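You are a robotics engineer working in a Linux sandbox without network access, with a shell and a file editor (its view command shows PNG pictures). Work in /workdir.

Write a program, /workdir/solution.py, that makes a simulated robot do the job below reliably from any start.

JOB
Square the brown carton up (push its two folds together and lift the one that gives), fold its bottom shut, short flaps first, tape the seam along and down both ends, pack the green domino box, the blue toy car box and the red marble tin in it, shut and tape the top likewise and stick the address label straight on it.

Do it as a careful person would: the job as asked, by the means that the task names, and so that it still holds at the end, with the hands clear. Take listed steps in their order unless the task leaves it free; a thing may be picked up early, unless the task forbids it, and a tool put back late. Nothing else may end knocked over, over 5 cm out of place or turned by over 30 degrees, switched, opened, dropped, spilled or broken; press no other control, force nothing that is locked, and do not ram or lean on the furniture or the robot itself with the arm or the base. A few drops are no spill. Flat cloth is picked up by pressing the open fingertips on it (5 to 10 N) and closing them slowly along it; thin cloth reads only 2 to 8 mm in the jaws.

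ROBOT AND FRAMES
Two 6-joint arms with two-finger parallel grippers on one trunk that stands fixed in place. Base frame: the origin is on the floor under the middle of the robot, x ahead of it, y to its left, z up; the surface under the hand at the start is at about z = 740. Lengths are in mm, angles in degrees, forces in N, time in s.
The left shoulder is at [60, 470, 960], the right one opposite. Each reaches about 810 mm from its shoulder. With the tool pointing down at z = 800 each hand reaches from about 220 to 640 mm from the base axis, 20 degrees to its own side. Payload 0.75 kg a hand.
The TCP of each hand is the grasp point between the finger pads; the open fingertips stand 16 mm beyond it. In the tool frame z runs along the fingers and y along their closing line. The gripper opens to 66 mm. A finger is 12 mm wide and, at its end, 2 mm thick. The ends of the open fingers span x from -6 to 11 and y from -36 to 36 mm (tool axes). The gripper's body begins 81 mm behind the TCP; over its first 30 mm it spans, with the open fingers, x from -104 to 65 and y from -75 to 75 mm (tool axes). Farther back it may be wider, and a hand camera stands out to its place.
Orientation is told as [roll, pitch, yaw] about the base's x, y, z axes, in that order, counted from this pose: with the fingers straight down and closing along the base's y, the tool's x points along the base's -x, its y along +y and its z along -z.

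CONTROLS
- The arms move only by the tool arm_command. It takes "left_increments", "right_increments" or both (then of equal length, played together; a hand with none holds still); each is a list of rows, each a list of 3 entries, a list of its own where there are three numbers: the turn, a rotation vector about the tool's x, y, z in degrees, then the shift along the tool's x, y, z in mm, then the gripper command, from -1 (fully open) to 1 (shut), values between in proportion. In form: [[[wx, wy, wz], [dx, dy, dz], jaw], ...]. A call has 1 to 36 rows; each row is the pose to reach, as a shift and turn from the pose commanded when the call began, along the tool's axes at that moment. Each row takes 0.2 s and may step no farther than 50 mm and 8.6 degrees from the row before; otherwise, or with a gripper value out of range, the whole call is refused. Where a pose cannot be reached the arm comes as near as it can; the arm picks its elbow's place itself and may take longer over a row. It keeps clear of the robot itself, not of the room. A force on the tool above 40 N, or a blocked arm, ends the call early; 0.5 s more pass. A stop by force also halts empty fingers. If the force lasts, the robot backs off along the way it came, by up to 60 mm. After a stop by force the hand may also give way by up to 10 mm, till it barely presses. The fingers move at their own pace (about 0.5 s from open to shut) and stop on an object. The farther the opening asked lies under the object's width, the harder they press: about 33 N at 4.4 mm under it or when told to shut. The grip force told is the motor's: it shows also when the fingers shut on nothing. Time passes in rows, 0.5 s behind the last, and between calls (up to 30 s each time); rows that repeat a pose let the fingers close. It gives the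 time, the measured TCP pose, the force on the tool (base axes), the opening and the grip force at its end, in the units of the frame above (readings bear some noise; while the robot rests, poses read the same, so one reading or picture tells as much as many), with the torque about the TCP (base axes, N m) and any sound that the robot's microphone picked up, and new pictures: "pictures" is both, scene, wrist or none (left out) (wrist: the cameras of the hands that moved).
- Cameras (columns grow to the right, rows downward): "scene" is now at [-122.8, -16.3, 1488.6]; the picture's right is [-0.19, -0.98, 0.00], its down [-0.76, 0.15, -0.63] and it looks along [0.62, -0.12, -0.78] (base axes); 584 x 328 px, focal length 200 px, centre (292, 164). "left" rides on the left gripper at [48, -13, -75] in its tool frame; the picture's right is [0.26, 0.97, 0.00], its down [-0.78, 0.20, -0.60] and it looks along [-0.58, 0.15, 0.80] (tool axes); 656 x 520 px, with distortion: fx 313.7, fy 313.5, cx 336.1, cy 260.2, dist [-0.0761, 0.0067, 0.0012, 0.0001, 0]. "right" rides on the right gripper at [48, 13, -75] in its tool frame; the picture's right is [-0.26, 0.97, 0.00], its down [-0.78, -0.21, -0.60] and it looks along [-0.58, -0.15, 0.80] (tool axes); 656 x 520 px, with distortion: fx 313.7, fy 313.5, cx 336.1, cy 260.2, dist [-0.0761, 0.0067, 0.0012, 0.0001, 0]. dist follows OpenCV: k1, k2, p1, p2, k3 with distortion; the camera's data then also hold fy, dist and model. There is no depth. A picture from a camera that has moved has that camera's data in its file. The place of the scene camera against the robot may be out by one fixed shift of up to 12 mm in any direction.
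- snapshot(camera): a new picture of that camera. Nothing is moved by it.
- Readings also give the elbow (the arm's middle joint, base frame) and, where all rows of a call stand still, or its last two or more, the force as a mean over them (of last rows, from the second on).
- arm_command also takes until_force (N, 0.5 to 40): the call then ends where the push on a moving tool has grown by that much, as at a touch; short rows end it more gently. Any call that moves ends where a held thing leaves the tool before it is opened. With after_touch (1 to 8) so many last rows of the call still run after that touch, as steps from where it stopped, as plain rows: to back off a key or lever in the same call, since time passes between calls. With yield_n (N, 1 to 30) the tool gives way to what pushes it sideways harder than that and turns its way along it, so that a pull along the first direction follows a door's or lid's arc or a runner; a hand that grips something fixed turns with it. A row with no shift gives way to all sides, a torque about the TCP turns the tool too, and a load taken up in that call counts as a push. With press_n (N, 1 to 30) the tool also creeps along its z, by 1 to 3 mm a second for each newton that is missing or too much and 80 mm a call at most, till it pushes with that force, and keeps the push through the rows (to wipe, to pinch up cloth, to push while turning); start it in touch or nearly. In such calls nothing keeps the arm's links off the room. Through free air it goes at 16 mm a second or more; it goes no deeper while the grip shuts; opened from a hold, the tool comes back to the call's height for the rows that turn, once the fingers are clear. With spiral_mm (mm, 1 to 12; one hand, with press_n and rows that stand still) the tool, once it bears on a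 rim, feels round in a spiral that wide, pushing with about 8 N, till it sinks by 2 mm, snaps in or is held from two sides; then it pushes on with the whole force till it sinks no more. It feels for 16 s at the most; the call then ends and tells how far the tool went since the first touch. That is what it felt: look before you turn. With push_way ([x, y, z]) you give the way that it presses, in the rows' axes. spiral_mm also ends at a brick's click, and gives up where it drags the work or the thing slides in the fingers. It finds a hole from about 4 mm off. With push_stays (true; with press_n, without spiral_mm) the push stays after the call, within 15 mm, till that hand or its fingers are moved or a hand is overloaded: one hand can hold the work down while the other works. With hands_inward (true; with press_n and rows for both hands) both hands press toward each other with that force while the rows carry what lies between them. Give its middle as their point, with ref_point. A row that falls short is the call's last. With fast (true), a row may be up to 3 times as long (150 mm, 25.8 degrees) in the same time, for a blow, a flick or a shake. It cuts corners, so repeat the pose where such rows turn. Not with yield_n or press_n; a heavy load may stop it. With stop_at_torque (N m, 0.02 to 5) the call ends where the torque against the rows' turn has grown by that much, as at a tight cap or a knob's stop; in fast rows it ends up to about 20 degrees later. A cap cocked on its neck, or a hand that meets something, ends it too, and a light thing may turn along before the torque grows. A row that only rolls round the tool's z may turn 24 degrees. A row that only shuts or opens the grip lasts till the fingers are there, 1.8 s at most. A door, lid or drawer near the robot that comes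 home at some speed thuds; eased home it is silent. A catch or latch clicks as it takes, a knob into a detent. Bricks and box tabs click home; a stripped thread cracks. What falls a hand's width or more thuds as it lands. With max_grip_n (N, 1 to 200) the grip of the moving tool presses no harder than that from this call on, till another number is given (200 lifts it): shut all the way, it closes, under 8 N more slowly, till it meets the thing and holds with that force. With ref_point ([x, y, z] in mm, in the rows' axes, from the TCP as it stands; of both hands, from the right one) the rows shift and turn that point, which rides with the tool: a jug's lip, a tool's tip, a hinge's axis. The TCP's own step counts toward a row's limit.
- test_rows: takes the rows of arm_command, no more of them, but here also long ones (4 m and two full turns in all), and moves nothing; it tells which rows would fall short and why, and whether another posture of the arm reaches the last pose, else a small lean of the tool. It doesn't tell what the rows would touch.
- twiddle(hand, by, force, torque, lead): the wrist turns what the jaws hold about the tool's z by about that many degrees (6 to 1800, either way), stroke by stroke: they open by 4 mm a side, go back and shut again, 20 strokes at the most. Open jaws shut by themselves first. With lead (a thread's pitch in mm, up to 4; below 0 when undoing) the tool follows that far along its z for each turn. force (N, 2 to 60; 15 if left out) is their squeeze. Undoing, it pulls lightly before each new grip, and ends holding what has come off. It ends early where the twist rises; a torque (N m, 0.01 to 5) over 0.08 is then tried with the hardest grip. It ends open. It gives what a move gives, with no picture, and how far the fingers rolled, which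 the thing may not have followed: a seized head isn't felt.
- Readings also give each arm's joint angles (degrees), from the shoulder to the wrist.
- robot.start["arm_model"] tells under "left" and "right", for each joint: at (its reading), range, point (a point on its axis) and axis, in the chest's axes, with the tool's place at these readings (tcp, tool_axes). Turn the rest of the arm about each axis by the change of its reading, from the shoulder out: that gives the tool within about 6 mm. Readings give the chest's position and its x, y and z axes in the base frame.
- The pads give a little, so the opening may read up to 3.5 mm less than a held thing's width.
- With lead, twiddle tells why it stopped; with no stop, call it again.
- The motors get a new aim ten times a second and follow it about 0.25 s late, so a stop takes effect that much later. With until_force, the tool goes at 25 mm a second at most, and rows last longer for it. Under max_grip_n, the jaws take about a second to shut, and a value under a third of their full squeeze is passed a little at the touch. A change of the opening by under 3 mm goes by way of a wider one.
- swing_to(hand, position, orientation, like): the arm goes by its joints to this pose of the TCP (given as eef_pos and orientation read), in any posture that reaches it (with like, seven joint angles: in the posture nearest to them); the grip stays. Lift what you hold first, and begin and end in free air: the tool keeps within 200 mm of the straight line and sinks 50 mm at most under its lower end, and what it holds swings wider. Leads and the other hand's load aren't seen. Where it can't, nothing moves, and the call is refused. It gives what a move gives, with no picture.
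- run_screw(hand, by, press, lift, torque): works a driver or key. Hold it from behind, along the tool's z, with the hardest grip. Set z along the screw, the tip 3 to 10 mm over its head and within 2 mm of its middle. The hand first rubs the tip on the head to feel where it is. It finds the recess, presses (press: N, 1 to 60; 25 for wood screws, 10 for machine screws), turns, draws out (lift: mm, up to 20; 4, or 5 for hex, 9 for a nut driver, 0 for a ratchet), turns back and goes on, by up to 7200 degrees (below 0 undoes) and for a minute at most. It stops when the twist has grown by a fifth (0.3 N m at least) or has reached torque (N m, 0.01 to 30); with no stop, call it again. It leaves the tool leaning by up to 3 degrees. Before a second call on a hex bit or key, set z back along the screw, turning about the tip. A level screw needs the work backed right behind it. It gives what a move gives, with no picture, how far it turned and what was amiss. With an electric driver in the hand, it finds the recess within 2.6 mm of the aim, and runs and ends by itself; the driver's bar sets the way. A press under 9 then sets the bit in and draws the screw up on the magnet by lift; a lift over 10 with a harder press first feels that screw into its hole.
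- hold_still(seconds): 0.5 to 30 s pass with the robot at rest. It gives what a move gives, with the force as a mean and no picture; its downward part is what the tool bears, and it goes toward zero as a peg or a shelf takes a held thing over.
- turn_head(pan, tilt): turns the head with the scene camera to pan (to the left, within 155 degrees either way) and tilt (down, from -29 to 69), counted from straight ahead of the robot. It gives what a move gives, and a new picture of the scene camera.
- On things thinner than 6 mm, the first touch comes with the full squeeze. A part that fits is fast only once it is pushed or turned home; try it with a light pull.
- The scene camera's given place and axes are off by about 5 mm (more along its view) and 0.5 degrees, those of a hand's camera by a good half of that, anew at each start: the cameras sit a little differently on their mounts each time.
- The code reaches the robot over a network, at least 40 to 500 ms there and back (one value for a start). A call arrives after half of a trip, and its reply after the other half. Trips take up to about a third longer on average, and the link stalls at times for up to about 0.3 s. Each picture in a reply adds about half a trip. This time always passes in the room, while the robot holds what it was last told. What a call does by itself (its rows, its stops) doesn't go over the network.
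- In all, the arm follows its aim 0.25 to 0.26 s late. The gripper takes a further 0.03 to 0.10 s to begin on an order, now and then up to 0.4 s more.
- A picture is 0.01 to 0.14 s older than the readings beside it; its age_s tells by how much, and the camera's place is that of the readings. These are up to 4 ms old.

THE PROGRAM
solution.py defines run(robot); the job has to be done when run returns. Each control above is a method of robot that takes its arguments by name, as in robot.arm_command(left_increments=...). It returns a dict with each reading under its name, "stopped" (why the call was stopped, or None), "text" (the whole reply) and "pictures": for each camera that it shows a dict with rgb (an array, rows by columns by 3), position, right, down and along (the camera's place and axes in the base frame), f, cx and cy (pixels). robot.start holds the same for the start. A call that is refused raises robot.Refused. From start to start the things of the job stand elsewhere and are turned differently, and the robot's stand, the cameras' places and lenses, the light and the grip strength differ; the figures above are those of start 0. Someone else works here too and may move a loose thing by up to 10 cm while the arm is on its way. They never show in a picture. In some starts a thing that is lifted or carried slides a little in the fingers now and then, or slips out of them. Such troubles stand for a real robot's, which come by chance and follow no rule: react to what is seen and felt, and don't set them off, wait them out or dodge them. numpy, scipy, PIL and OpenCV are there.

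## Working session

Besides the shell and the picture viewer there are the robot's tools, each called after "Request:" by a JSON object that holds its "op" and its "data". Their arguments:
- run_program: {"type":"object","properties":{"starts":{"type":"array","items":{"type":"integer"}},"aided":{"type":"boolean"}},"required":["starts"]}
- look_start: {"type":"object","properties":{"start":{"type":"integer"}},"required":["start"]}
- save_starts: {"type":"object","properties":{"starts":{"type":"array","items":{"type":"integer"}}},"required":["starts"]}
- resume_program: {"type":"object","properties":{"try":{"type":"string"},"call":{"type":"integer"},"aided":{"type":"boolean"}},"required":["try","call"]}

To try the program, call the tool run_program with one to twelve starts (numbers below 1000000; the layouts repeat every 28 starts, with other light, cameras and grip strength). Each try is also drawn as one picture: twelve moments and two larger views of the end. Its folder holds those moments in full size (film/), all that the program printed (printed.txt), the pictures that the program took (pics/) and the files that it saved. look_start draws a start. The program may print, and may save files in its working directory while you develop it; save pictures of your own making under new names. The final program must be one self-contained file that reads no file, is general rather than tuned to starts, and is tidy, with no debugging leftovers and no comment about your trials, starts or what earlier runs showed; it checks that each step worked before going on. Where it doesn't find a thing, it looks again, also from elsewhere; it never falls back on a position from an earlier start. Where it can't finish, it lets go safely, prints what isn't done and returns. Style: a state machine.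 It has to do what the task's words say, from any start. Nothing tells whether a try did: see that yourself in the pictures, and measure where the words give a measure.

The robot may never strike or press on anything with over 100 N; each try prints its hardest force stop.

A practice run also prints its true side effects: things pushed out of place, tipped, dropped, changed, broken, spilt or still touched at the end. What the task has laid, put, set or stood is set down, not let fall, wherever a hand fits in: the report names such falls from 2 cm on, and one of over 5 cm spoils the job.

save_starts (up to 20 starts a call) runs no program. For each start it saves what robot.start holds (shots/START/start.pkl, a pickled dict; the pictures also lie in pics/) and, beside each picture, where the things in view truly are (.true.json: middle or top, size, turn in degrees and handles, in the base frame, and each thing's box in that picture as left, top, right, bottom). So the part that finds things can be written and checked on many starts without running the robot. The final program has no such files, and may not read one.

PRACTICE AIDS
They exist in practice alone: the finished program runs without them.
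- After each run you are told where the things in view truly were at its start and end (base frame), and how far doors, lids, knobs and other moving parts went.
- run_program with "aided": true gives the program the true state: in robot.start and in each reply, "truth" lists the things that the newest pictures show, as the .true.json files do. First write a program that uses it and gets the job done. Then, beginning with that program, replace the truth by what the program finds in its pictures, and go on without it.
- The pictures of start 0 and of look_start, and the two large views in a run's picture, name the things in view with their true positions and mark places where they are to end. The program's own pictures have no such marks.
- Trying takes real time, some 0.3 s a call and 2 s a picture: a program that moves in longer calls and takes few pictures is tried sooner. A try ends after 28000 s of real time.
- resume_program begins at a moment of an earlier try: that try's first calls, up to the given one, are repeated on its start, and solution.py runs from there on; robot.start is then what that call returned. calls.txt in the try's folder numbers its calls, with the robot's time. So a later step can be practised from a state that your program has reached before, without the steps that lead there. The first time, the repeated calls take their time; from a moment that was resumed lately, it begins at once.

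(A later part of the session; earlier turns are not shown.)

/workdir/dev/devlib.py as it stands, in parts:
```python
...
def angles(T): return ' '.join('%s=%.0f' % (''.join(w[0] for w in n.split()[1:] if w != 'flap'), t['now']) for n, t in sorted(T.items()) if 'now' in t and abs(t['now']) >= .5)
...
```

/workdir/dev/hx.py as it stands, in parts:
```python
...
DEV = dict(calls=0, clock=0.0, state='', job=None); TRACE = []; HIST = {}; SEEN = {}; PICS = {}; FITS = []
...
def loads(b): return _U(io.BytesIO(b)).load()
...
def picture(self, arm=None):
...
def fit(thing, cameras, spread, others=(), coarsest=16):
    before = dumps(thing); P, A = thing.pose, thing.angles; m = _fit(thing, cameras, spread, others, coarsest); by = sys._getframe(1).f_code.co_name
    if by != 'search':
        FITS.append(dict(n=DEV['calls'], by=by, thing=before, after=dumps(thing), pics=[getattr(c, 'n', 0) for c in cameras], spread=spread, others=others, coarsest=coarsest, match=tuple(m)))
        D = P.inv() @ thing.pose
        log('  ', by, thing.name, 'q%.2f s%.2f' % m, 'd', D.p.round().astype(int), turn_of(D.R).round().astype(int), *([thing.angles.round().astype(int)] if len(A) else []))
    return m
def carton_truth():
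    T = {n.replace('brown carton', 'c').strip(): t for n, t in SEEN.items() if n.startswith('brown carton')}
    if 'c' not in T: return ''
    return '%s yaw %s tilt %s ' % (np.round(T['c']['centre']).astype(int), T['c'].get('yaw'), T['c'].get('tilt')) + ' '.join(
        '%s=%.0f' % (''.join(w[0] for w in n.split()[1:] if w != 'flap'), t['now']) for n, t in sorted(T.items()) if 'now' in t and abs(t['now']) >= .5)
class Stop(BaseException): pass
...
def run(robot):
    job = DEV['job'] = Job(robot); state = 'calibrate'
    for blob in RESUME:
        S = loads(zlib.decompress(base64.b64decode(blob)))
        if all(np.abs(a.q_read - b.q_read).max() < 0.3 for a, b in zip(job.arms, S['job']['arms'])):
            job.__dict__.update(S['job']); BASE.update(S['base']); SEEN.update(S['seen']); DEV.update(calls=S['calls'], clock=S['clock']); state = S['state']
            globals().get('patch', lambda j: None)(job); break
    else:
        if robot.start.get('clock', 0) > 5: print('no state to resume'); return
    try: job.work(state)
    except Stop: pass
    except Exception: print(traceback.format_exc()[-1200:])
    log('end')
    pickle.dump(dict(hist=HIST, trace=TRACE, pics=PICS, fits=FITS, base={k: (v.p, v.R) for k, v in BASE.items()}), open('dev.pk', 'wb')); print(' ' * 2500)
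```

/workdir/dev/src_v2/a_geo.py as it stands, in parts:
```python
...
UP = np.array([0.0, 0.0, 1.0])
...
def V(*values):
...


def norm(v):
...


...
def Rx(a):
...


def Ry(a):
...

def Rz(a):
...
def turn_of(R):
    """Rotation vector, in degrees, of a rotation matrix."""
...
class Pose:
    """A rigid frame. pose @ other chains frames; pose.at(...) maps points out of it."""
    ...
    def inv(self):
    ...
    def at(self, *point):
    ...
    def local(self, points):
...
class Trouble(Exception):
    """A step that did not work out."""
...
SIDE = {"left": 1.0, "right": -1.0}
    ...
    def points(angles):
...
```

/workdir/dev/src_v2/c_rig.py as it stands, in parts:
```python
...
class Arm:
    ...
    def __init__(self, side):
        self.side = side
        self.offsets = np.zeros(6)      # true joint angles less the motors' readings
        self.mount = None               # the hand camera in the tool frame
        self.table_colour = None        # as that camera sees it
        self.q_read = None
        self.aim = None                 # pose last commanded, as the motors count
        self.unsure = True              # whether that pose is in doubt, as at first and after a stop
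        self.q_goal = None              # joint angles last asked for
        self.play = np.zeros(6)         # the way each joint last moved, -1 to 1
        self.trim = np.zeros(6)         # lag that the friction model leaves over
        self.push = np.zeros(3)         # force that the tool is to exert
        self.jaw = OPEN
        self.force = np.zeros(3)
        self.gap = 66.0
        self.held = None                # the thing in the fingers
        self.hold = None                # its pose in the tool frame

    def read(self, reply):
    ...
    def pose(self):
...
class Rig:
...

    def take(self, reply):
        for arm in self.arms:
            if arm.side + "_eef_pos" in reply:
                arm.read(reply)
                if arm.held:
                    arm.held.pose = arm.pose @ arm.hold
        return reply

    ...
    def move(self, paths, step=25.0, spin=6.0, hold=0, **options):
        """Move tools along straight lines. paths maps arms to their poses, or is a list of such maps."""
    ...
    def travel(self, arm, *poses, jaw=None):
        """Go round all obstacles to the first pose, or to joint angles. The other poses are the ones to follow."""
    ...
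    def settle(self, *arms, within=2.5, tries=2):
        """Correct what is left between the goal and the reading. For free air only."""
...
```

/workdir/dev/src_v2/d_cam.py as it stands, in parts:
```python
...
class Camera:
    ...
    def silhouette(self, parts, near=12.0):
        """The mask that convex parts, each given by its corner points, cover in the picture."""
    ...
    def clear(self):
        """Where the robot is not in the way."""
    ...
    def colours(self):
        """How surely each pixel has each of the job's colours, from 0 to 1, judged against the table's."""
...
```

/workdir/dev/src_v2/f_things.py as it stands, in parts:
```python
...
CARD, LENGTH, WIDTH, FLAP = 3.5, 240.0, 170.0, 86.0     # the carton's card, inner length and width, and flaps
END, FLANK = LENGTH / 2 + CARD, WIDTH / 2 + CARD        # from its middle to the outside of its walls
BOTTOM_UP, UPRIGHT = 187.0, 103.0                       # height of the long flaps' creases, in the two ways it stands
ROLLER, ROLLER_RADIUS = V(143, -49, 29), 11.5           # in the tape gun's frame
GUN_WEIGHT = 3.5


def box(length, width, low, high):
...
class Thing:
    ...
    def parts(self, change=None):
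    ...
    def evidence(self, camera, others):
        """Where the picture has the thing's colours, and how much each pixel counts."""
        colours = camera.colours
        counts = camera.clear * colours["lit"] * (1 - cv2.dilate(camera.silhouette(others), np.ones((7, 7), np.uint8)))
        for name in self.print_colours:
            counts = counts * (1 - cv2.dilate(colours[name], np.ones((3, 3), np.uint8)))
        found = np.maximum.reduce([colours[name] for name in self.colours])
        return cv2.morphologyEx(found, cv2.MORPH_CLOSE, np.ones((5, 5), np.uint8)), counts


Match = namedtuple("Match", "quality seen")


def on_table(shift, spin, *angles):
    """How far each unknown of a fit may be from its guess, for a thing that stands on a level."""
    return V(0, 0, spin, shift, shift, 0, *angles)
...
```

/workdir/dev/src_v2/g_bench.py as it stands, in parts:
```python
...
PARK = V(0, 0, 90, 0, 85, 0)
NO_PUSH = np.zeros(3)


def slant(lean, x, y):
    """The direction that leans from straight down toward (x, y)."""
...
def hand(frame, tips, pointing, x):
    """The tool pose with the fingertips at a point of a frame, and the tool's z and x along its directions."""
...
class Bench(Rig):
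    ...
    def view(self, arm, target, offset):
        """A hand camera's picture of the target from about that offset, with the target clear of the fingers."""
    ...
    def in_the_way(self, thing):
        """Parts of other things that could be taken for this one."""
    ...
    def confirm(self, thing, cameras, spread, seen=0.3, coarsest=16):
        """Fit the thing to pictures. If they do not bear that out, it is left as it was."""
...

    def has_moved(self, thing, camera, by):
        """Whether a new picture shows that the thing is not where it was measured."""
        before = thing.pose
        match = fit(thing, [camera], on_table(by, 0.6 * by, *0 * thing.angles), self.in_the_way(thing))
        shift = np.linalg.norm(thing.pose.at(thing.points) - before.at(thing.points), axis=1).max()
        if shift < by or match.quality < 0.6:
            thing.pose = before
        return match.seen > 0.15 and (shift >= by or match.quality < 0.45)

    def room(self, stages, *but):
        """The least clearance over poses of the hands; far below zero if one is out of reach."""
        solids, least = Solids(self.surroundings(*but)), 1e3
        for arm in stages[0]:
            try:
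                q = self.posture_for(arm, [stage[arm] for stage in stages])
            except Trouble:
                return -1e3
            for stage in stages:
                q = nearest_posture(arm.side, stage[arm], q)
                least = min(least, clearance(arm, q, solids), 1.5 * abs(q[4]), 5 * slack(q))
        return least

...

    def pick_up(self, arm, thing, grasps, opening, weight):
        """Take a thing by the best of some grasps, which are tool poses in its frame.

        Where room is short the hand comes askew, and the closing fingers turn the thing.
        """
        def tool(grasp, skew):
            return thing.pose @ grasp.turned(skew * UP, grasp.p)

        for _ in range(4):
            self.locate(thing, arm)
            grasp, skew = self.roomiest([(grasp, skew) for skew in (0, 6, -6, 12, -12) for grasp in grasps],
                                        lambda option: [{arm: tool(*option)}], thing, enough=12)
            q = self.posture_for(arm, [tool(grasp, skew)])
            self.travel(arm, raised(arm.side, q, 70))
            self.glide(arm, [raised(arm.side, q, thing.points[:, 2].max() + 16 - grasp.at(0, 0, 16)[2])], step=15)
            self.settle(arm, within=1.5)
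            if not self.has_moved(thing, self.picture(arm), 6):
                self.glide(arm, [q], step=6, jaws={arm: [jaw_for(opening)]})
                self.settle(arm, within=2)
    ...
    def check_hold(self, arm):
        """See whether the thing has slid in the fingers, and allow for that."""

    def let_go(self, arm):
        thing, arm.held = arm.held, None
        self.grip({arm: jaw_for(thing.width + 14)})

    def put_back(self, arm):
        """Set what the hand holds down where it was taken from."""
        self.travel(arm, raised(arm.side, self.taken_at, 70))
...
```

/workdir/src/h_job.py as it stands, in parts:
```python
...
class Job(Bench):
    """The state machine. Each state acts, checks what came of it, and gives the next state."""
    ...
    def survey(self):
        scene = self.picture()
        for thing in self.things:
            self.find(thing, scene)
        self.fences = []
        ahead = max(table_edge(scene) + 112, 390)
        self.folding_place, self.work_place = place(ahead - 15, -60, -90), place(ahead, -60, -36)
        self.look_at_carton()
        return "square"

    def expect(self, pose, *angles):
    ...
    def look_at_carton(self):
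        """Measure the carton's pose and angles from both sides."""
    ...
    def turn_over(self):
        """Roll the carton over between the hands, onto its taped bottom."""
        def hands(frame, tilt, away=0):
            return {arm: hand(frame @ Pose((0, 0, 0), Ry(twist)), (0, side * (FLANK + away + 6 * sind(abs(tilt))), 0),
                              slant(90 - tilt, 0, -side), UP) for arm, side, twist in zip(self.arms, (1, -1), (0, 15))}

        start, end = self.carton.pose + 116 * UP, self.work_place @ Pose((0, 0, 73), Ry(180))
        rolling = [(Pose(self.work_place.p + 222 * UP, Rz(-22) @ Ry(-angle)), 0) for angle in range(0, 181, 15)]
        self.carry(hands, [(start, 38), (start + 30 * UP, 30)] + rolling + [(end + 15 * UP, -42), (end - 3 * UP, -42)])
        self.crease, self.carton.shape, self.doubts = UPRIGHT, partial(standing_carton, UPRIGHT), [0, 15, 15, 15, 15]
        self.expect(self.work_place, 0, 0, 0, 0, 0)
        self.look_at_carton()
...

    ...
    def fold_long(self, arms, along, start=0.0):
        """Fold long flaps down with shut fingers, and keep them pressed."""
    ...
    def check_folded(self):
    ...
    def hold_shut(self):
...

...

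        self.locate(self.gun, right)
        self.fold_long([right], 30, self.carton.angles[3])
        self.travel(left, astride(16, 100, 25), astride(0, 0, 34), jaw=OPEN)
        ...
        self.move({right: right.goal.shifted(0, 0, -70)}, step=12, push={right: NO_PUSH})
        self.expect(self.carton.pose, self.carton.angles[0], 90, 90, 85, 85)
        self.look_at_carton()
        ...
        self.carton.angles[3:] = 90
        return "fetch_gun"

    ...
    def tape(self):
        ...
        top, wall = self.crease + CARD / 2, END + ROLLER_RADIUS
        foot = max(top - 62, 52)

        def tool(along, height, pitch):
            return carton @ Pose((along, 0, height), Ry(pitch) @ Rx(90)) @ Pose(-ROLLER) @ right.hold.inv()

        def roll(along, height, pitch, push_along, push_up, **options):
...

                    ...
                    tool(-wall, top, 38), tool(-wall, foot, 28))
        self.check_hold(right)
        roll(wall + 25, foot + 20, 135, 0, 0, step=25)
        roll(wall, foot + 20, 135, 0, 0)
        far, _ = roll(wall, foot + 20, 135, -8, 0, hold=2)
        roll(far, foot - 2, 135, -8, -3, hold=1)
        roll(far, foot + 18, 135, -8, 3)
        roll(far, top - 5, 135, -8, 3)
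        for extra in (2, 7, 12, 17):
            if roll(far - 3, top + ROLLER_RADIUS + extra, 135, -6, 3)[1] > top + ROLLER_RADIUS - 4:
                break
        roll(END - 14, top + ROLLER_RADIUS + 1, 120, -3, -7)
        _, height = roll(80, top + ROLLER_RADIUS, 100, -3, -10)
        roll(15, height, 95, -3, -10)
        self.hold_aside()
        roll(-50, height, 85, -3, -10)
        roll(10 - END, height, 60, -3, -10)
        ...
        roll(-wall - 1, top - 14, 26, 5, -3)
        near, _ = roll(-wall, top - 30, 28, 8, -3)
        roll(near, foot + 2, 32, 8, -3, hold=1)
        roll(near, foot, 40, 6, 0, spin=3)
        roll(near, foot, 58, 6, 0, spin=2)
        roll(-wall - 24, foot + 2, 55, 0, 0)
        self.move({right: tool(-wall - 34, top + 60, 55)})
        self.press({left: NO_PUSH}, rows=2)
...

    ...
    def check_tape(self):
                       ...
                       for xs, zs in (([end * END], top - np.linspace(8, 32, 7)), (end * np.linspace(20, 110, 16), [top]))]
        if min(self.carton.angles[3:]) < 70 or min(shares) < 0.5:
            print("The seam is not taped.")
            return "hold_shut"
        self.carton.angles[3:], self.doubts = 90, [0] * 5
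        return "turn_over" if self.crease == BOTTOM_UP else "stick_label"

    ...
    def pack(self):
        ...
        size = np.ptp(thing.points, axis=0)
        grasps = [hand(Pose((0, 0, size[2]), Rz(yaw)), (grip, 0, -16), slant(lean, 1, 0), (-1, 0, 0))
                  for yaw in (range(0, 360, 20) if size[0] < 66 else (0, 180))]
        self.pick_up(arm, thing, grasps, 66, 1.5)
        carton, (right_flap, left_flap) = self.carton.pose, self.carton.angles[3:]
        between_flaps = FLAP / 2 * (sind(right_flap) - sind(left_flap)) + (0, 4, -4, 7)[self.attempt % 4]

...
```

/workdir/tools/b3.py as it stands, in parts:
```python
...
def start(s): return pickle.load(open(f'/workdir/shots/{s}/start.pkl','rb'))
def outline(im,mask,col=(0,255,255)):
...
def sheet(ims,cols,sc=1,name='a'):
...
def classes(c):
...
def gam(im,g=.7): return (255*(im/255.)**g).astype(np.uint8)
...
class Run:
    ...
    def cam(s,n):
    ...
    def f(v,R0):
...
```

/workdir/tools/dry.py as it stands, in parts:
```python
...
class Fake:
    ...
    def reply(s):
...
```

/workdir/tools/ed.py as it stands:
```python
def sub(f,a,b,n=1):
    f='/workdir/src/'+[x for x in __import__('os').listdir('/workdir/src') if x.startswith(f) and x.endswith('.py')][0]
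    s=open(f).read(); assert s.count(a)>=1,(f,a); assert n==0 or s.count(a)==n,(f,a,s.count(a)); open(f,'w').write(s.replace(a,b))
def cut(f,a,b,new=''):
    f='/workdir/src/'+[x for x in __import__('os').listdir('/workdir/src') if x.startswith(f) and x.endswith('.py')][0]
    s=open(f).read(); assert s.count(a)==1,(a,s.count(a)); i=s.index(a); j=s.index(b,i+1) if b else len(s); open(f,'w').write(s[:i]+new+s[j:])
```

```bash
cd /workdir; sed -i "s/state = S\['state'\]/state = S['state'].replace('lift_fold', 'square')/" dev/hx.py; cat > dev/x1.py <<'E'

def tape(self):
    left, right, carton = self.left, self.right, self.carton.pose
    top, wall = self.crease + CARD / 2, END + ROLLER_RADIUS
    def tool(along, height, pitch, yaw=0):
        return carton @ Pose((along, 0, height), Rz(yaw) @ Ry(pitch) @ Rx(90)) @ Pose(-ROLLER) @ right.hold.inv()
    def roll(along, height, pitch, pa, pu, yaw=0, **options):
        push = carton.R @ V(pa, 0, pu + GUN_WEIGHT)
        self.move({right: tool(along, height, pitch, yaw)}, push={right: push}, **{"step": 6, "spin": 4, **options})
        p = carton.local(self.gun.pose.at(ROLLER)); print(yaw, pa, p - V(0, 0, top), TRACE[-1]['extra']); return p[::2]
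    self.travel(right, tool(wall + 25, top + 30, 135), tool(wall, top - 62, 135), tool(wall, top, 120), tool(0, top, 90), tool(-wall, top, 38), tool(-wall, top - 62, 28))
    for yaw, F in ((2, 8), (2, 14), (0, 8), (-2, 8), (-4.5, 8)):
        roll(wall + 25, top - 62, 135, 0, 0, yaw, step=25)
        roll(wall, top - 62, 135, 0, 0, yaw)
        far, _ = roll(wall, top - 62, 135, -F, 0, yaw, hold=2)
        roll(far, top - 40, 135, -F, 3, yaw)
        roll(far, top - 8, 135, -F, 3, yaw)
        roll(wall + 25, top - 8, 135, 0, 0, yaw)
        if any('rip' in e for t in TRACE[-4:] for e in t['extra']): break
    raise Stop()
Job.tape = tape
E
tools/mk x=x1.py 064/7:211
```

```text
064_start7 211
built 23:28:10
```

Request:
{"op": "resume_program", "data": {"try": "064_start7", "call": 211, "aided": true}}

```text
start 7: the program crashed; ended at 536 s after 0 calls; force stops 1, the hardest at 40 N; side effects: pc gun is still touched; picture: runs/065_start7/film.png
truly, at the start (base frame, mm): brown carton middle [426.0, -65.0, 742.0], turned -90.0 degrees; green domino box middle [370.0, 183.0, 758.0], turned 28.0 degrees; brown carton inside top [381.0, -65.0, 828.0], turned -90.0 degrees; blue toy car box middle [471.0, 357.0, 760.0], turned -71.0 degrees; red marble tin middle [294.0, -446.0, 766.0], turned -81.0 degrees; address label middle [579.0, 170.0, 815.0], turned -119.0 degrees; brown carton front bottom flap middle [332.0, -65.0, 742.0], turned to 0.0 degrees (shut 90.0, open 0.0); brown carton left bottom flap middle [336.0, -29.0, 749.0], turned to 0.0 degrees (shut 90.0, open 0.0); brown carton back bottom flap middle [332.0, -234.0, 752.0], turned to 0.0 degrees (shut 90.0, open 0.0); brown carton left wall middle [426.0, -30.0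, 749.0], turned to 2.0 degrees (shut 90.0, open 0.0); brown carton back wall middle [425.0, -235.0, 752.0], turned to 178.0 degrees (shut 90.0, open 0.0); brown carton front top flap middle [520.0, -65.0, 742.0], turned to 0.0 degrees (shut 90.0, open 0.0); brown carton left top flap middle [516.0, -30.0, 749.0], turned to 0.0 degrees (shut 90.0, open 0.0); brown carton back top flap middle [519.0, -235.0, 752.0], turned to 0.0 degrees (shut 90.0, open 0.0); label feeder middle [607.0, 154.0, 777.0], turned -119.0 degrees; red tape gun middle [521.0, -446.0, 769.0], turned -10.0 degrees
truly, at the end (base frame, mm): brown carton middle [440.0, -86.0, 742.0], turned -91.0 degrees; green domino box middle [370.0, 183.0, 758.0], turned 28.0 degrees; brown carton inside top [395.0, -85.0, 828.0], turned -91.0 degrees; blue toy car box middle [471.0, 357.0, 760.0], turned -71.0 degrees; red marble tin middle [293.0, -446.0, 766.0], turned -81.0 degrees; address label middle [579.0, 170.0, 815.0], turned -119.0 degrees; red tape gun middle [518.0, -442.0, 838.0], turned -3.0 degrees; brown carton left bottom flap middle [351.0, -37.0, 789.0], turned to 0.0 degrees (shut 90.0, open 0.0); brown carton right top flap middle [527.0, -281.0, 785.0], turned to -0.0 degrees (shut 90.0, open 0.0); brown carton left wall middle [441.0, -38.0, 789.0], turned to 30.5 degrees (shut 90.0, open 0.0); brown carton right wall middle [437.0, -280.0, 785.0], turned to 30.5 degrees (shut 90.0, open 0.0); brown carton front bottom flap middle [346.0, -84.0, 742.0], turned to 0.3 degrees (shut 90.0, open 0.0); brown carton right bottom flap middle [347.0, -278.0, 785.0], turned to -0.0 degrees (shut 90.0, open 0.0); brown carton back wall middle [438.0, -232.0, 832.0], turned to 149.5 degrees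 (shut 90.0, open 0.0); brown carton back top flap middle [532.0, -233.0, 832.0], turned to 0.0 degrees (shut 90.0, open 0.0); brown carton back bottom flap middle [344.0, -231.0, 832.0], turned to 0.0 degrees (shut 90.0, open 0.0)
truly, parts that move: brown carton front bottom flap turns from 90 (shut) to 0 (open) degrees: 0 at the start, 0 to 0.3 on the way, 0.3 at the end; brown carton left bottom flap turns from 90 (shut) to 0 (open) degrees: 0 at the start, 0 to 0 on the way, 0 at the end; brown carton back bottom flap turns from 90 (shut) to 0 (open) degrees: 0 at the start, 0 to 0 on the way, 0 at the end; brown carton left wall turns from 90 (shut) to 0 (open) degrees: 2 at the start, 2 to 93.7 on the way, 30.5 at the end; brown carton back wall turns from 90 (shut) to 0 (open) degrees: 178 at the start, 86.3 to 178 on the way, 149.5 at the end; brown carton front top flap turns from 90 (shut) to 0 (open) degrees: 0 at the start, 0 to 0.1 on the way, 0.1 at the end; brown carton left top flap turns from 90 (shut) to 0 (open) degrees: 0 at the start, 0 to 0 on the way, 0 at the end; brown carton back top flap turns from 90 (shut) to 0 (open) degrees: 0 at the start, 0 to 0 on the way, 0 at the end
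Traceback (most recent call last):
  File "solution.py", line 1840, in run
    job = DEV['job'] = Job(robot); state = 'calibrate'
                       ~~~^^^^^^^
  File "solution.py", line 1233, in __init__
    super().__init__(robot)
    ~~~~~~~~~~~~~~~~^^^^^^^
  File "solution.py", line 411, in __init__
    arm.mount = arm.as_read.inv() @ mount_of(robot.start["pictures"][arm.side])
                                             ~~~~~~~~~~~~~~~~~~~~~~~^^^^^^^^^^
KeyError: 'left'
```

```bash
cd /workdir; ls runs/057_start7 runs/057_start7/pics runs/060_start7 runs/060_start7/pics runs/048_start7/pics | head -70; cat dev/e39.py | sed -n 1,14p; grep -v '^ *$' runs/060_start7/printed.txt | tail -32 | cut -c1-140
```

```text
runs/048_start7/pics:
196_left.json
196_left.png
197_scene.json
197_scene.png
208_scene.json
208_scene.png
220_scene.json
220_scene.png
226_scene.json
226_scene.png
239_right.json
239_right.png
241_right.json
241_right.png
242_scene.json
242_scene.png

runs/057_start7:
away_s.pk
away_s.png
calls.txt
down_s.pk
down_s.png
end_s.pk
end_s.png
far_r.pk
far_r.png
film
film.png
hist.pk
lab0_l.pk
lab0_l.png
lab1_l.pk
lab1_l.png
near_r.pk
near_r.png
pics
printed.txt
solution.py

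runs/057_start7/pics:
367_scene.json
367_scene.png
372_scene.json
372_scene.png
374_right.json
374_right.png
380_scene.json
380_scene.png
398_scene.json
398_scene.png
409_scene.json
409_scene.png
415_scene.json
415_scene.png
426_right.json
426_right.png
428_right.json
428_right.png
432_left.json
432_left.png
434_left.json
434_left.png
435_scene.json
435_scene.png

runs/060_start7:
away_s.pk
away_s.png
def main(robot):
    g = resumed(robot); L, R = g.arms
    K = MEM['K']; u, w = K.R[:, 0], K.R[:, 1]; carton_block(K, 112); GUN = Pose((521, -446, 769), Rz(-10))
    H = 103 + 1.75; E = 123.75; r = 11.5
    tool = lambda uu, z, a: gun_at(K.at(uu, 0, z), -u, a) @ MEM['gun'].inv()
    def roller(): return K.local((R.pose @ MEM['gun']).at(143, -49, 0))
    def st(tag):
        t = tr().get('red tape gun'); Gp = R.pose @ MEM['gun']
        print(tag, '#%d' % g.calls, 'K', roller(), 'F', (R.force @ K.R).round(), R.gap, *([Gp.local(t['centre']), Gp.local(t['handles'][0])] if t else []))
    def go(tag, uu, z, a, fu, fz, **k):
        ok = g.move({R: tool(uu, z, a)}, push={R: fu * u + (fz + 3.5) * UP}, **{**dict(step=6, spin=4), **k}); st(tag)
        if not ok: raise Trouble(tag)
    F = 8; D = 3
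    go('ready', E + 35, H - 33, 135, 0, 0)
  #326 heard: rip, snap, rip
up #326 K [140.   -0.   66.4] F [ 4.  1. -9.] 21.9 [ 1.7 -1.6 -1.5] [-91.4 -20.8  -1.2]
  #327 heard: rip
up #327 K [140.2   0.6  97.1] F [ 4.  1. -8.] 21.9 [ 3.  -1.4 -1.2] [-90.1 -20.3  -1.3]
  #328 heard: rip
over #328 K [127.6   2.3 120.7] F [-1. -0. -8.] 21.9 [ 2.6 -1.5 -1.3] [-90.  -20.3  -1. ]
  #329 heard: rip
edge #329 K [100.8  -0.4 116.5] F [7. 8. 0.] 21.9 [ 3.  -2.1 -1.3] [-90.6 -19.8  -0.4]
  #330 heard: rip
top #330 K [ 70.8  -0.4 116.8] F [4. 6. 4.] 21.9 [ 3.4 -1.4 -1.8] [-91.  -18.7  -0.7]
  #331 heard: rip, rip
top #331 K [  7.   -1.6 117.3] F [3. 6. 5.] 21.9 [ 3.2 -1.  -2.3] [-90.5 -18.5  -1.2]
side #336 [408.8 -79.5] 792.0 -40 90 bt=90 ft=90 rt=90 rw=92
  #337 heard: rip, rip, rip
top #337 K [-54.2  -3.3 118.6] F [ 1. -7.  2.] 21.9 [ 4.  -1.3 -3.2] [-89.7 -18.6  -3.2]
  #338 heard: rip, rip, rip
top #338 K [-108.8   -0.1  117.9] F [ 5. -5.  4.] 22.0 [ 3.1 -0.8 -3.3] [-90.  -19.2  -5.7]
over #339 K [-143.3   -7.2   97.4] F [ 6. -7. -5.] 21.9 [ 3.4 -2.1 -3.2] [-89.3 -19.7  -5.6]
edge #340 K [-134.3   -2.1   79.7] F [ 6. -6. -2.] 21.9 [ 3.6 -1.2 -3.4] [-89.9 -19.   -6.1]
  #341 heard: rip
down #341 K [-133.5   -2.4   60.7] F [-11.   5.  -5.] 22.0 [ 4.7 -1.3 -3.4] [-88.8 -18.2  -6.1]
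  #342 heard: snap, rip
down #342 K [-132.    -3.9   42.7] F [-11.   7.  -7.] 22.0 [ 4.1 -1.5 -3.8] [-89.8 -18.1  -5.1]
pitch 40 #343 K [-131.5   -0.9   46.6] F [-9.  6. -8.] 22.0 [ 4.  -2.  -4.1] [-89.6 -18.   -5. ]
  #344 heard: snap
pitch 46 #344 K [-131.7   -0.1   47.6] F [-8.  7. -7.] 22.0 [ 4.5 -1.  -3.3] [-88.9 -16.9  -5. ]
pitch 52 #345 K [-133.9    1.    50. ] F [-9.  7. -6.] 22.0 [ 5.  -1.5 -3. ] [-88.9 -17.3  -4.6]
pitch 58 #346 K [-136.6    2.4   54.1] F [-10.   6.  -3.] 22.0 [ 4.3 -1.4 -3.1] [-89.8 -17.9  -4.5]
away #347 K [-160.6   -0.8   52.8] F [ 6. -6. -4.] 22.0 [ 4.6 -1.3 -3.5] [-89.1 -17.8  -4.7]
away #348 K [-160.6   -0.8   52.8] F [ 6. -6. -4.] 22.0 [ 4.2 -1.8 -4.3] [-89.1 -17.8  -4.7]
free #351 [408.8 -79.5] 792.0 -40 90 bt=90 ft=90 rt=90 rw=92
{'name': 'red tape gun', 'centre': [523.0, -447.0, 769.0], 'size': [307.0, 125.0, 58.0], 'yaw': -11.0, 'tilt': 0, 'foot_top_z': [740.0, 798.
```

```bash
cd /workdir; python3 - <<'E'
exec(open('tools/b3.py').read())
L=lambda f:gam(np.array(Image.open(f).convert('RGB')))
print(glob.glob('runs/060_start7/*.png'),glob.glob('runs/048_start7/*.png'))
sheet([L('runs/%s_start7/%s_r.png'%(r,w)) for w in('far','near') for r in ('048','057','060')],3,.75)
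E
```

```text
['runs/060_start7/near_r.png', 'runs/060_start7/away_s.png', 'runs/060_start7/film.png', 'runs/060_start7/far_r.png'] ['runs/048_start7/down_s.png', 'runs/048_start7/near_r.png', 'runs/048_start7/end_s.png', 'runs/048_start7/away_s.png', 'runs/048_start7/film.png', 'runs/048_start7/far_r.png']
```

View /workdir/view/a.png

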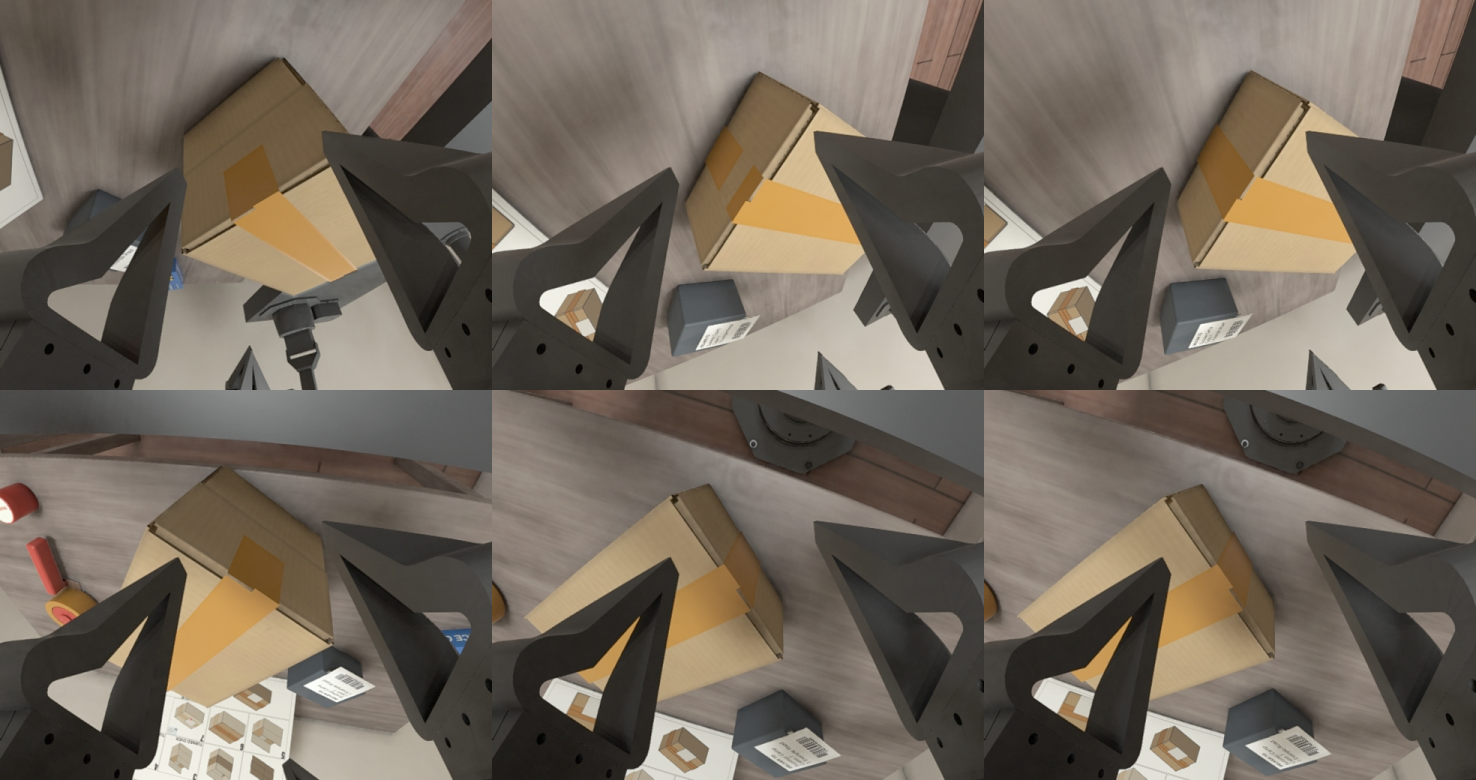

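```bash
cd /workdir; grep -v '^ *$' runs/057_start7/printed.txt | grep -A60 "^top #329" | cut -c1-100 | head -40;  grep -v '^ *$' runs/048_start7/printed.txt | grep -A60 "^top #160" | cut -c1-100 | tail -28; python3 - <<'E'
exec(open('/workdir/tools/b3.py').read())
L=lambda f:gam(np.array(Image.open(f).convert('RGB')))
sheet([cv2.resize(L('/workdir/runs/057_start7/far_r.png')[80:380,240:520],None,fx=2.5,fy=2.5,interpolation=cv2.INTER_CUBIC),cv2.resize(L('/workdir/runs/060_start7/far_r.png')[80:380,240:520],None,fx=2.5,fy=2.5,interpolation=cv2.INTER_CUBIC)],2)
E
```

```text
top #329 K [  6.7  -1.4 117.6] F [3. 5. 4.] 21.9 [ 4.  -1.7 -2.9] [-89.7 -18.6  -1.9]
side #334 [408.8 -81.5] 792.0 -40 90 bb=90 bt=90 fb=90 ft=90 lb=90 rt=90 rw=92
  #335 heard: rip, rip, rip, rip
top #335 K [-56.9  -3.9 118. ] F [ 2. -6. -0.] 21.9 [ 3.2 -1.6 -3.1] [-90.3 -18.   -2.9]
  #336 heard: rip, rip
top #336 K [-110.5   -1.1  117.8] F [ 4. -5.  5.] 21.9 [ 2.9 -0.5 -3.5] [-89.8 -19.7  -5.4]
over #337 K [-145.2   -7.3   97.4] F [ 6. -7. -4.] 21.9 [ 3.2 -0.9 -3.6] [-89.5 -19.8  -5.5]
edge #338 K [-133.8   -3.    78.7] F [ 5. -7. -2.] 21.9 [ 4.3 -1.8 -4.5] [-89.7 -18.7  -5.5]
  #339 heard: rip
down #339 K [-133.    -2.7   61. ] F [-10.   4.  -5.] 21.9 [ 4.  -1.5 -4. ] [-89.6 -18.   -5.1]
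  #340 heard: snap, rip
down #340 K [-131.7   -2.1   30.4] F [-11.   6.  -7.] 22.0 [ 4.1 -1.9 -3.4] [-89.7 -18.   -4.7]
pitch 40 #342 K [-131.1   -2.3   30.3] F [-8.  7. -8.] 22.0 [ 3.9 -1.8 -3.6] [-89.6 -18.   -4.1]
pitch 46 #343 K [-132.7   -1.    34.7] F [-10.   6.  -6.] 22.0 [ 4.  -1.5 -3.9] [-90.1 -17.7  -4.1]
pitch 52 #344 K [-138.9   -0.5   38.6] F [-11.   6.  -4.] 22.0 [ 3.7 -1.5 -3.3] [-89.8 -17.2  -4.4]
pitch 58 #345 K [-144.4    0.8   42.9] F [-13.   6.  -2.] 22.3 [ 4.  -1.7 -3.1] [-89.3 -17.7  -5.2]
away #346 K [-160.6   -0.7   51.6] F [ 5. -7. -4.] 22.0 [ 4.3 -1.3 -3.6] [-89.4 -18.   -4.8]
away #347 K [-160.6   -0.7   51.6] F [ 5. -7. -4.] 22.0 [ 4.3 -1.3 -3.6] [-89.4 -18.   -4.8]
  #348 heard: snap
free #350 [408.8 -81.5] 792.0 -40 90 bb=90 bt=90 fb=90 ft=90 lb=90 rw=92
{'name': 'red tape gun', 'centre': [525.0, -447.0, 769.0], 'size': [307.0, 125.0, 58.0], 'yaw': -11.
top #160 K [  0.3  -1.  202.9] F [3.5 5.5 5.2] 22.0 [ 3.8 -2.1 -3. ] [-88.9 -19.2  -2.3]
side #165 [366.2 -67.2] 876.0 -33 90 bb=90 fb=90 ft=1 lb=91 rb=91 rw=92
  #166 heard: rip, rip, rip
top #166 K [-61.5  -1.4 202.6] F [0.8 5.5 5.8] 22.0 [ 3.6 -1.8 -3.9] [-89.9 -19.3  -3.2]
  #167 heard: rip, rip
top #167 K [-116.3   -0.6  201.8] F [ 4.1 -4.7  2.9] 22.1 [ 2.9 -0.5 -3.8] [-89.8 -19.5  -5.6]
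over #168 K [-152.1   -6.2  180.9] F [ 6.3 -5.5 -4.8] 22.0 [ 3.8 -0.7 -4.8] [-89.1 -19.8  -6. ]
  #169 heard: rip
edge #169 K [-140.6   -6.3  150.5] F [ 0.9 -6.  -1.8] 22.0 [ 2.8 -0.7 -4.6] [-90.4 -18.7  -6.5]
down #170 K [-137.3   -6.1  134.6] F [-5.7  0.8  0. ] 22.2 [ 3.3 -2.  -4.4] [-90.5 -17.   -6. ]
down #171 K [-136.3   -7.7   95.4] F [-7.3 -0.1 -1.3] 22.2 [ 3.  -1.5 -4. ] [-90.7 -16.   -6.3]
pitch 35 #173 K [-134.7   -5.3  102.8] F [-7.6  5.9 -6.6] 22.2 [ 4.1 -2.8 -4.3] [-89.5 -16.7  -5.7]
pitch 45 #174 K [-142.2   -4.9  106.5] F [-9.8  5.7 -5.4] 22.2 [ 3.6 -2.8 -4.4] [-90.  -16.5  -5.8]
pitch 52 #175 K [-150.    -3.7  111.2] F [-13.3   4.6  -2.8] 22.2 [ 3.7 -2.4 -4.4] [-90.1 -16.5  -5.
pitch 60 #176 K [-156.9   -1.8  118.5] F [-15.    4.7   2.5] 22.2 [ 4.1 -2.6 -4.3] [-90.4 -16.6  -4.
away #177 K [-175.2   -3.1  110.7] F [ 6.6 -6.3 -4. ] 22.2 [ 4.3 -2.9 -4.7] [-90.2 -16.7  -5. ]
away #178 K [-175.2   -3.1  110.7] F [ 6.6 -6.3 -4. ] 22.2 [ 4.3 -2.9 -4.7] [-90.2 -16.7  -5. ]
  #179 heard: snap
free #181 [368.2 -65.2] 876.0 -33 90 bb=90 fb=90 ft=0 lb=91 lt=1 rb=91 rw=92
None
```

View /workdir/view/a.png

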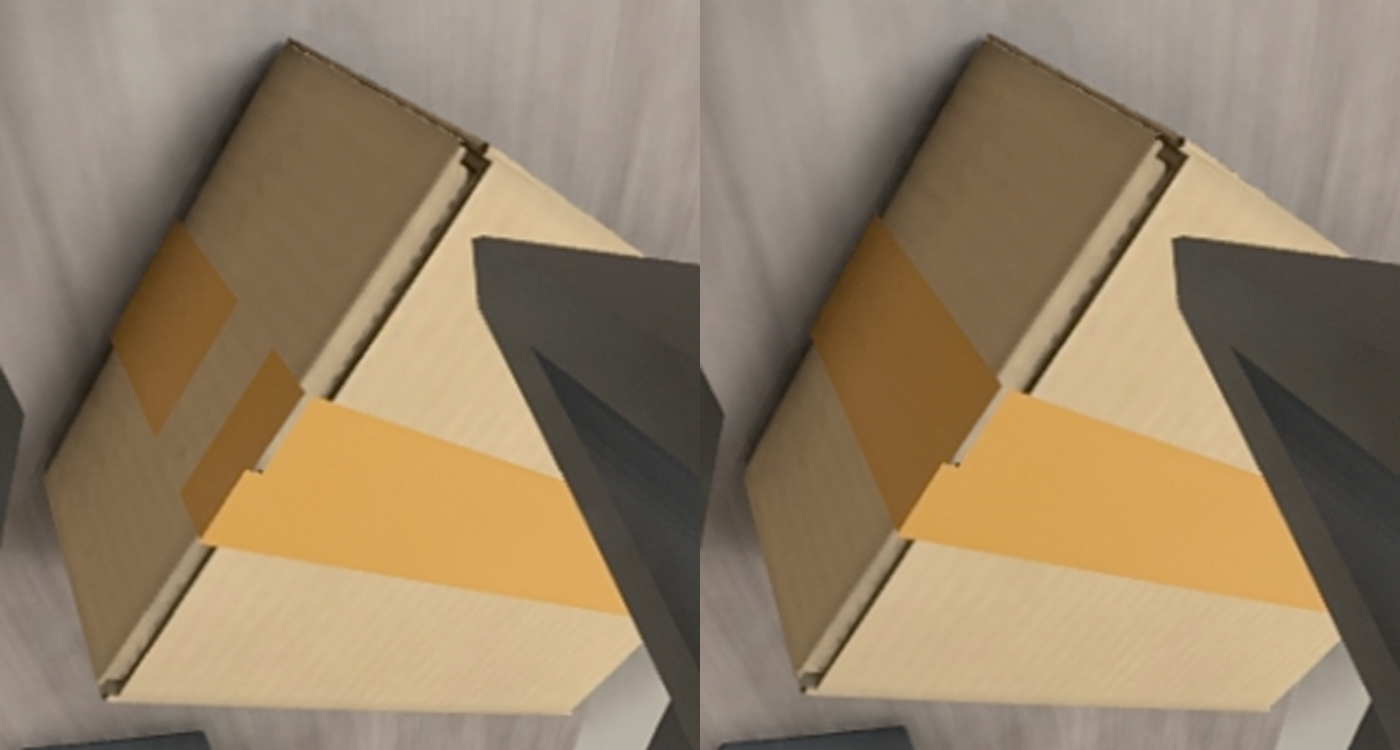

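```bash
cd /workdir; python3 - <<'E'
exec(open('tools/b3.py').read())
R=Run('064/7'); f=[f for f in R.fits if f['n']==340][0]; c=R.cam(340); t=loads(f['thing']); found,counts=t.evidence(c,[])
a=outline(gam(c.rgb),c.silhouette(t.parts())); outline(a,c.silhouette(loads(f['after']).parts()),(255,0,0))
sheet([a,classes(c),np.dstack([found,counts,found*0])*255],3,.8)
E
```

```text
(no output)
```

View /workdir/view/a.png

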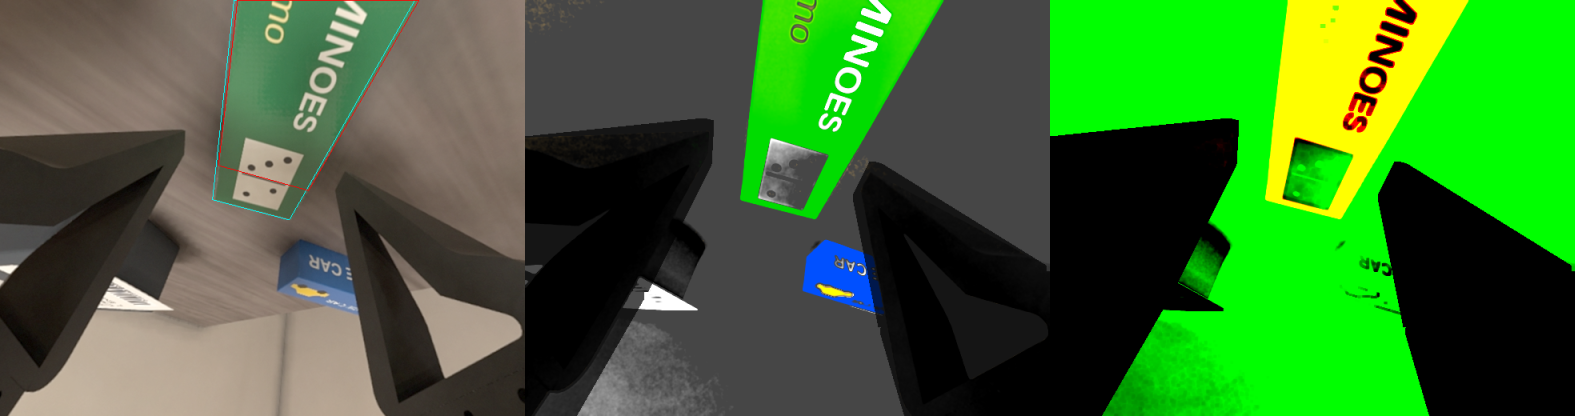

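```bash
cd /workdir; python3 - <<'E'
exec(open('tools/ed.py').read())
sub('f_','''        for name in self.print_colours:
            counts = counts * (1 - cv2.dilate(colours[name], np.ones((3, 3), np.uint8)))
        found = np.maximum.reduce([colours[name] for name in self.colours])
        return cv2.morphologyEx(found, cv2.MORPH_CLOSE, np.ones((5, 5), np.uint8)), counts
''','''        found = np.maximum.reduce([colours[name] for name in self.colours])
        found = cv2.morphologyEx(found, cv2.MORPH_CLOSE, np.ones((5, 5), np.uint8))
        for name in self.print_colours:
            counts = counts * (1 - cv2.dilate(colours[name], np.ones((3, 3), np.uint8)))
        if self.print_colours:
            for outline in cv2.findContours((found * camera.clear > 0.7).astype(np.uint8), cv2.RETR_EXTERNAL, cv2.CHAIN_APPROX_SIMPLE)[0]:
                cv2.fillConvexPoly(found, cv2.convexHull(outline), 1)
        return found, counts
''')
cut('g_','    def has_moved(','    def room(','''    def has_moved(self, thing, camera, by):
        """Whether a new picture shows that the thing is not where it was measured."""
        before, spread, others = thing.pose, on_table(by, 0.6 * by, *0 * thing.angles), self.in_the_way(thing)
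        unmoved, match = (fit(thing, [camera], spread, others, coarsest) for coarsest in (0, 16))
        shift = np.linalg.norm(thing.pose.at(thing.points) - before.at(thing.points), axis=1).max()
        if shift < by or match.quality < max(0.6, unmoved.quality + 0.05):
            thing.pose = before
        return match.seen > 0.15 and (thing.pose is not before or max(match.quality, unmoved.quality) < 0.45)

''')
sub('g_','''    def pick_up(self, arm, thing, grasps, opening, weight):''','''    def pick_up(self, arm, thing, grasps, opening, weight, skews=(0, 6, -6, 12, -12)):''')
sub('g_','for skew in (0, 6, -6, 12, -12) for grasp','for skew in skews for grasp')
sub('g_','''allow for that."""
''','''allow for that."""
        thing = arm.held
        if arm.gap < thing.width / 2:
            raise Trouble("the %s has slipped out of the hand" % thing.name)
        behind = self.carton_parts(thing)
        if fit(thing, [self.picture(arm)], V(0, 6, 0, 8, 0, 8), behind, 8).quality > 0.6:
            arm.hold = arm.pose.inv() @ thing.pose
''')
sub('g_','''        behind = self.carton_parts(thing)
        if fit(thing, [self.picture(arm)], V(0, 6, 0, 8, 0, 8), behind, 8).quality > 0.6:''','''        if fit(thing, [self.picture(arm)], V(0, 6, 0, 8, 0, 8), coarsest=8).quality > 0.6:''')
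sub('c_','''        self.table_colour = None        # as that camera sees it
        self.take(robot.start)''','''        self.table_colour = None        # as that camera sees it
        self.sounds = []                # all that the microphone has picked up
        self.take(robot.start)''')
sub('c_','''    def take(self, reply):
''','''    def take(self, reply):
        for line in re.findall(r"^heard: (.*)", reply.get("text", ""), re.MULTILINE):
            self.sounds += line.split(", ")
''')
sub('h_','''        grasps = [hand(Pose((0, 0, size[2]), Rz(yaw)), (grip, 0, -16), slant(lean, 1, 0), (-1, 0, 0))
                  for yaw in (range(0, 360, 20) if size[0] < 66 else (0, 180))]
        self.pick_up(arm, thing, grasps, 66, 1.5)
''','''        grasps = [hand(Pose((0, 0, size[2]), Rz(yaw)), (grip, 0, -16), slant(lean, 1, 0), (-1, 0, 0)) for yaw in (0, 180)]
        self.pick_up(arm, thing, grasps, 66, 1.5, range(0, 180, 20) if thing.shape is tin else SKEWS)
''')
sub('g_','skews=(0, 6, -6, 12, -12)','skews=SKEWS')
sub('g_','NO_PUSH = np.zeros(3)\n','NO_PUSH = np.zeros(3)\nSKEWS = (0, 6, -6, 12, -12)\n')
# hold_shut
sub('h_','''        self.fold_long([right], 30, self.carton.angles[3])''','''        self.fold_long([right], 30, min(self.carton.angles[3], 45))''')
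cut('h_','''        self.expect(self.carton.pose, self.carton.angles[0], 90, 90, 85, 85)''','''        return "fetch_gun"''','''        self.expect(self.carton.pose, self.carton.angles[0], 90, 90, 90, 90)
        from_above = self.view(right, self.carton.pose.at(30, 0, self.crease), 220 * UP)
        if not self.confirm(self.carton, [from_above], on_table(12, 6, 2, 0, 0, 0, 0)):
            raise Trouble("the carton's top is not clear to see")
        if self.carton.pose.local(left.tips)[2] > self.crease + 16:
            raise Trouble("the flaps are not held down")
''')
# tape
sub('h_','''        foot = max(top - 62, 52)

        def tool(along, height, pitch):
            return carton @ Pose((along, 0, height), Ry(pitch) @ Rx(90)) @ Pose(-ROLLER) @ right.hold.inv()
''','''        foot = top - TAPE_TAIL

        def tool(along, height, pitch):
            skew = Rz(-self.carton.angles[0] * (abs(along) > END))
            return carton @ Pose((along, 0, height), skew @ Ry(pitch) @ Rx(90)) @ Pose(-ROLLER) @ right.hold.inv()
''')
cut('h_','''        self.check_hold(right)
        roll(wall + 25''','''        for extra in (2, 7, 12, 17):''','''        self.check_hold(right)
        for force in (9, 12, 15):
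            roll(wall + 14, foot, 135, 0, 0, step=20)
            self.settle(right, within=1.5)
            self.sounds.clear()
            roll(wall, foot, 135, 0, 0)
            far, _ = roll(wall, foot, 135, -force, 0, hold=2)
            started = "rip" in self.sounds
            roll(far, top - 5, 135, -force, 3)
            if started and "snap" not in self.sounds:
                break
            roll(wall + 14, top - 5, 135, 0, 0)
        else:
            raise Trouble("the tape does not take")
''')
sub('h_','''        near, _ = roll(-wall, top - 30, 28, 8, -3)
        roll(near, foot + 2, 32, 8, -3, hold=1)
        roll(near, foot, 40, 6, 0, spin=3)
        roll(near, foot, 58, 6, 0, spin=2)
        roll(-wall - 24, foot + 2, 55, 0, 0)
''','''        near, _ = roll(-wall, top - 24, 28, 9, 0)
        roll(near, foot + 2, 32, 9, 0, hold=1)
        roll(near, foot, 40, 7, 0, spin=3)
        roll(near, foot - 4, 58, 7, 0, spin=2)
        roll(-wall - 24, foot, 55, 0, 0)
''')
sub('f_','GUN_WEIGHT = 3.5\n','GUN_WEIGHT = 3.5\nTAPE_TAIL = 45.0                                        # down a wall; the tails of top and bottom are not to meet\n')
sub('h_','''        self.look_at_carton()
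        carton, top = self.carton.pose, self.crease + CARD / 2
        shares = []''','''        self.doubts = [2, 0, 0, 0, 0]
        self.look_at_carton()
        carton, top = self.carton.pose, self.crease + CARD / 2
        shares = []''')
sub('h_','''        if min(self.carton.angles[3:]) < 70 or min(shares) < 0.5:
            print("The seam is not taped.")
            return "hold_shut"
        self.carton.angles[3:], self.doubts = 90, [0] * 5
''','''        if min(shares) < 0.5:
            print("The seam is not taped.")
            self.check_folded()
            return "hold_shut"
''')
sub('h_','self.crease, self.carton.shape, self.doubts = UPRIGHT, partial(standing_carton, UPRIGHT), [0, 15, 15, 15, 15]\n        self.expect(self.work_place, 0, 0, 0, 0, 0)','self.crease, self.carton.shape, self.doubts = UPRIGHT, partial(standing_carton, UPRIGHT), [2, 15, 15, 15, 15]\n        self.expect(self.work_place, -self.carton.angles[0], 0, 0, 0, 0)')
s=open('dev/hx.py').read()
s=s.replace("    job = DEV['job'] = Job(robot)","    for side in SIDE: robot.start.setdefault('pictures', {}).setdefault(side, dict(position=[0, 0, 0], along=[0, 0, 1], right=[1, 0, 0]))\n    job = DEV['job'] = Job(robot)")
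s=s.replace("    if by != 'search':","    if by != 'search' and coarsest:").replace("by = sys._getframe(1).f_code.co_name","by = sys._getframe(1).f_code.co_name.replace('<genexpr>', 'has_moved')")
s=s.replace("turn_of(D.R).round().astype(int), *([thing.angles.round().astype(int)] if len(A) else []))","turn_of(D.R).round().astype(int), *([thing.angles.round().astype(int)] if len(A) else []), *error(thing))")
s=s.replace("def carton_truth():","""def error(thing):
    name = {'tape gun': 'red tape gun', 'label': 'address label', 'domino box': 'green domino box', 'toy car box': 'blue toy car box', 'marble tin': 'red marble tin'}.get(thing.name)
    t = {t['name']: t for t in TRACE[-1]['truth'] or []}.get(name)
    return ['err', (thing.pose.local(t['centre']) - V(0, 0, {'tape gun': 29, 'label': 75}.get(thing.name, thing.points[:, 2].max() / 2))).round().astype(int)] if t else []
def carton_truth():""")
open('dev/hx.py','w').write(s)
E
grep -n "self.expect(self.carton.pose, 0" src/h_job.py; python3 - <<'E'
exec(open('/workdir/tools/b3.py').read())
R=Run('064/7')
for n in (340,346,352,358):
    f=[f for f in R.fits if f['n']==n][0]; c=R.cam(n); t=loads(f['thing']); P=t.pose; m=fit(t,[c],f['spread']); print(m,(P.inv()@t.pose).p)
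E
```

```text
263:        self.expect(self.carton.pose, 0, 90, 90, *(90 if arm in arms else self.carton.angles[3 + (arm is self.left)]
295:        self.expect(self.carton.pose, 0, 90, 90, 44, 44)
316:        self.expect(self.carton.pose, 0, 95, 95, *self.carton.angles[3:])
Match(quality=np.float64(1.0), seen=np.float64(0.9786473576280743)) [-0.4  1.1  0. ]
Match(quality=np.float64(1.0), seen=np.float64(0.9746189593556646)) [-0.9  1.5  0. ]
Match(quality=np.float64(1.0), seen=np.float64(0.9648225089506838)) [-2.3  1.4  0. ]
Match(quality=np.float64(1.0), seen=np.float64(0.9909892625200857)) [-1.6  1.6  0. ]
```

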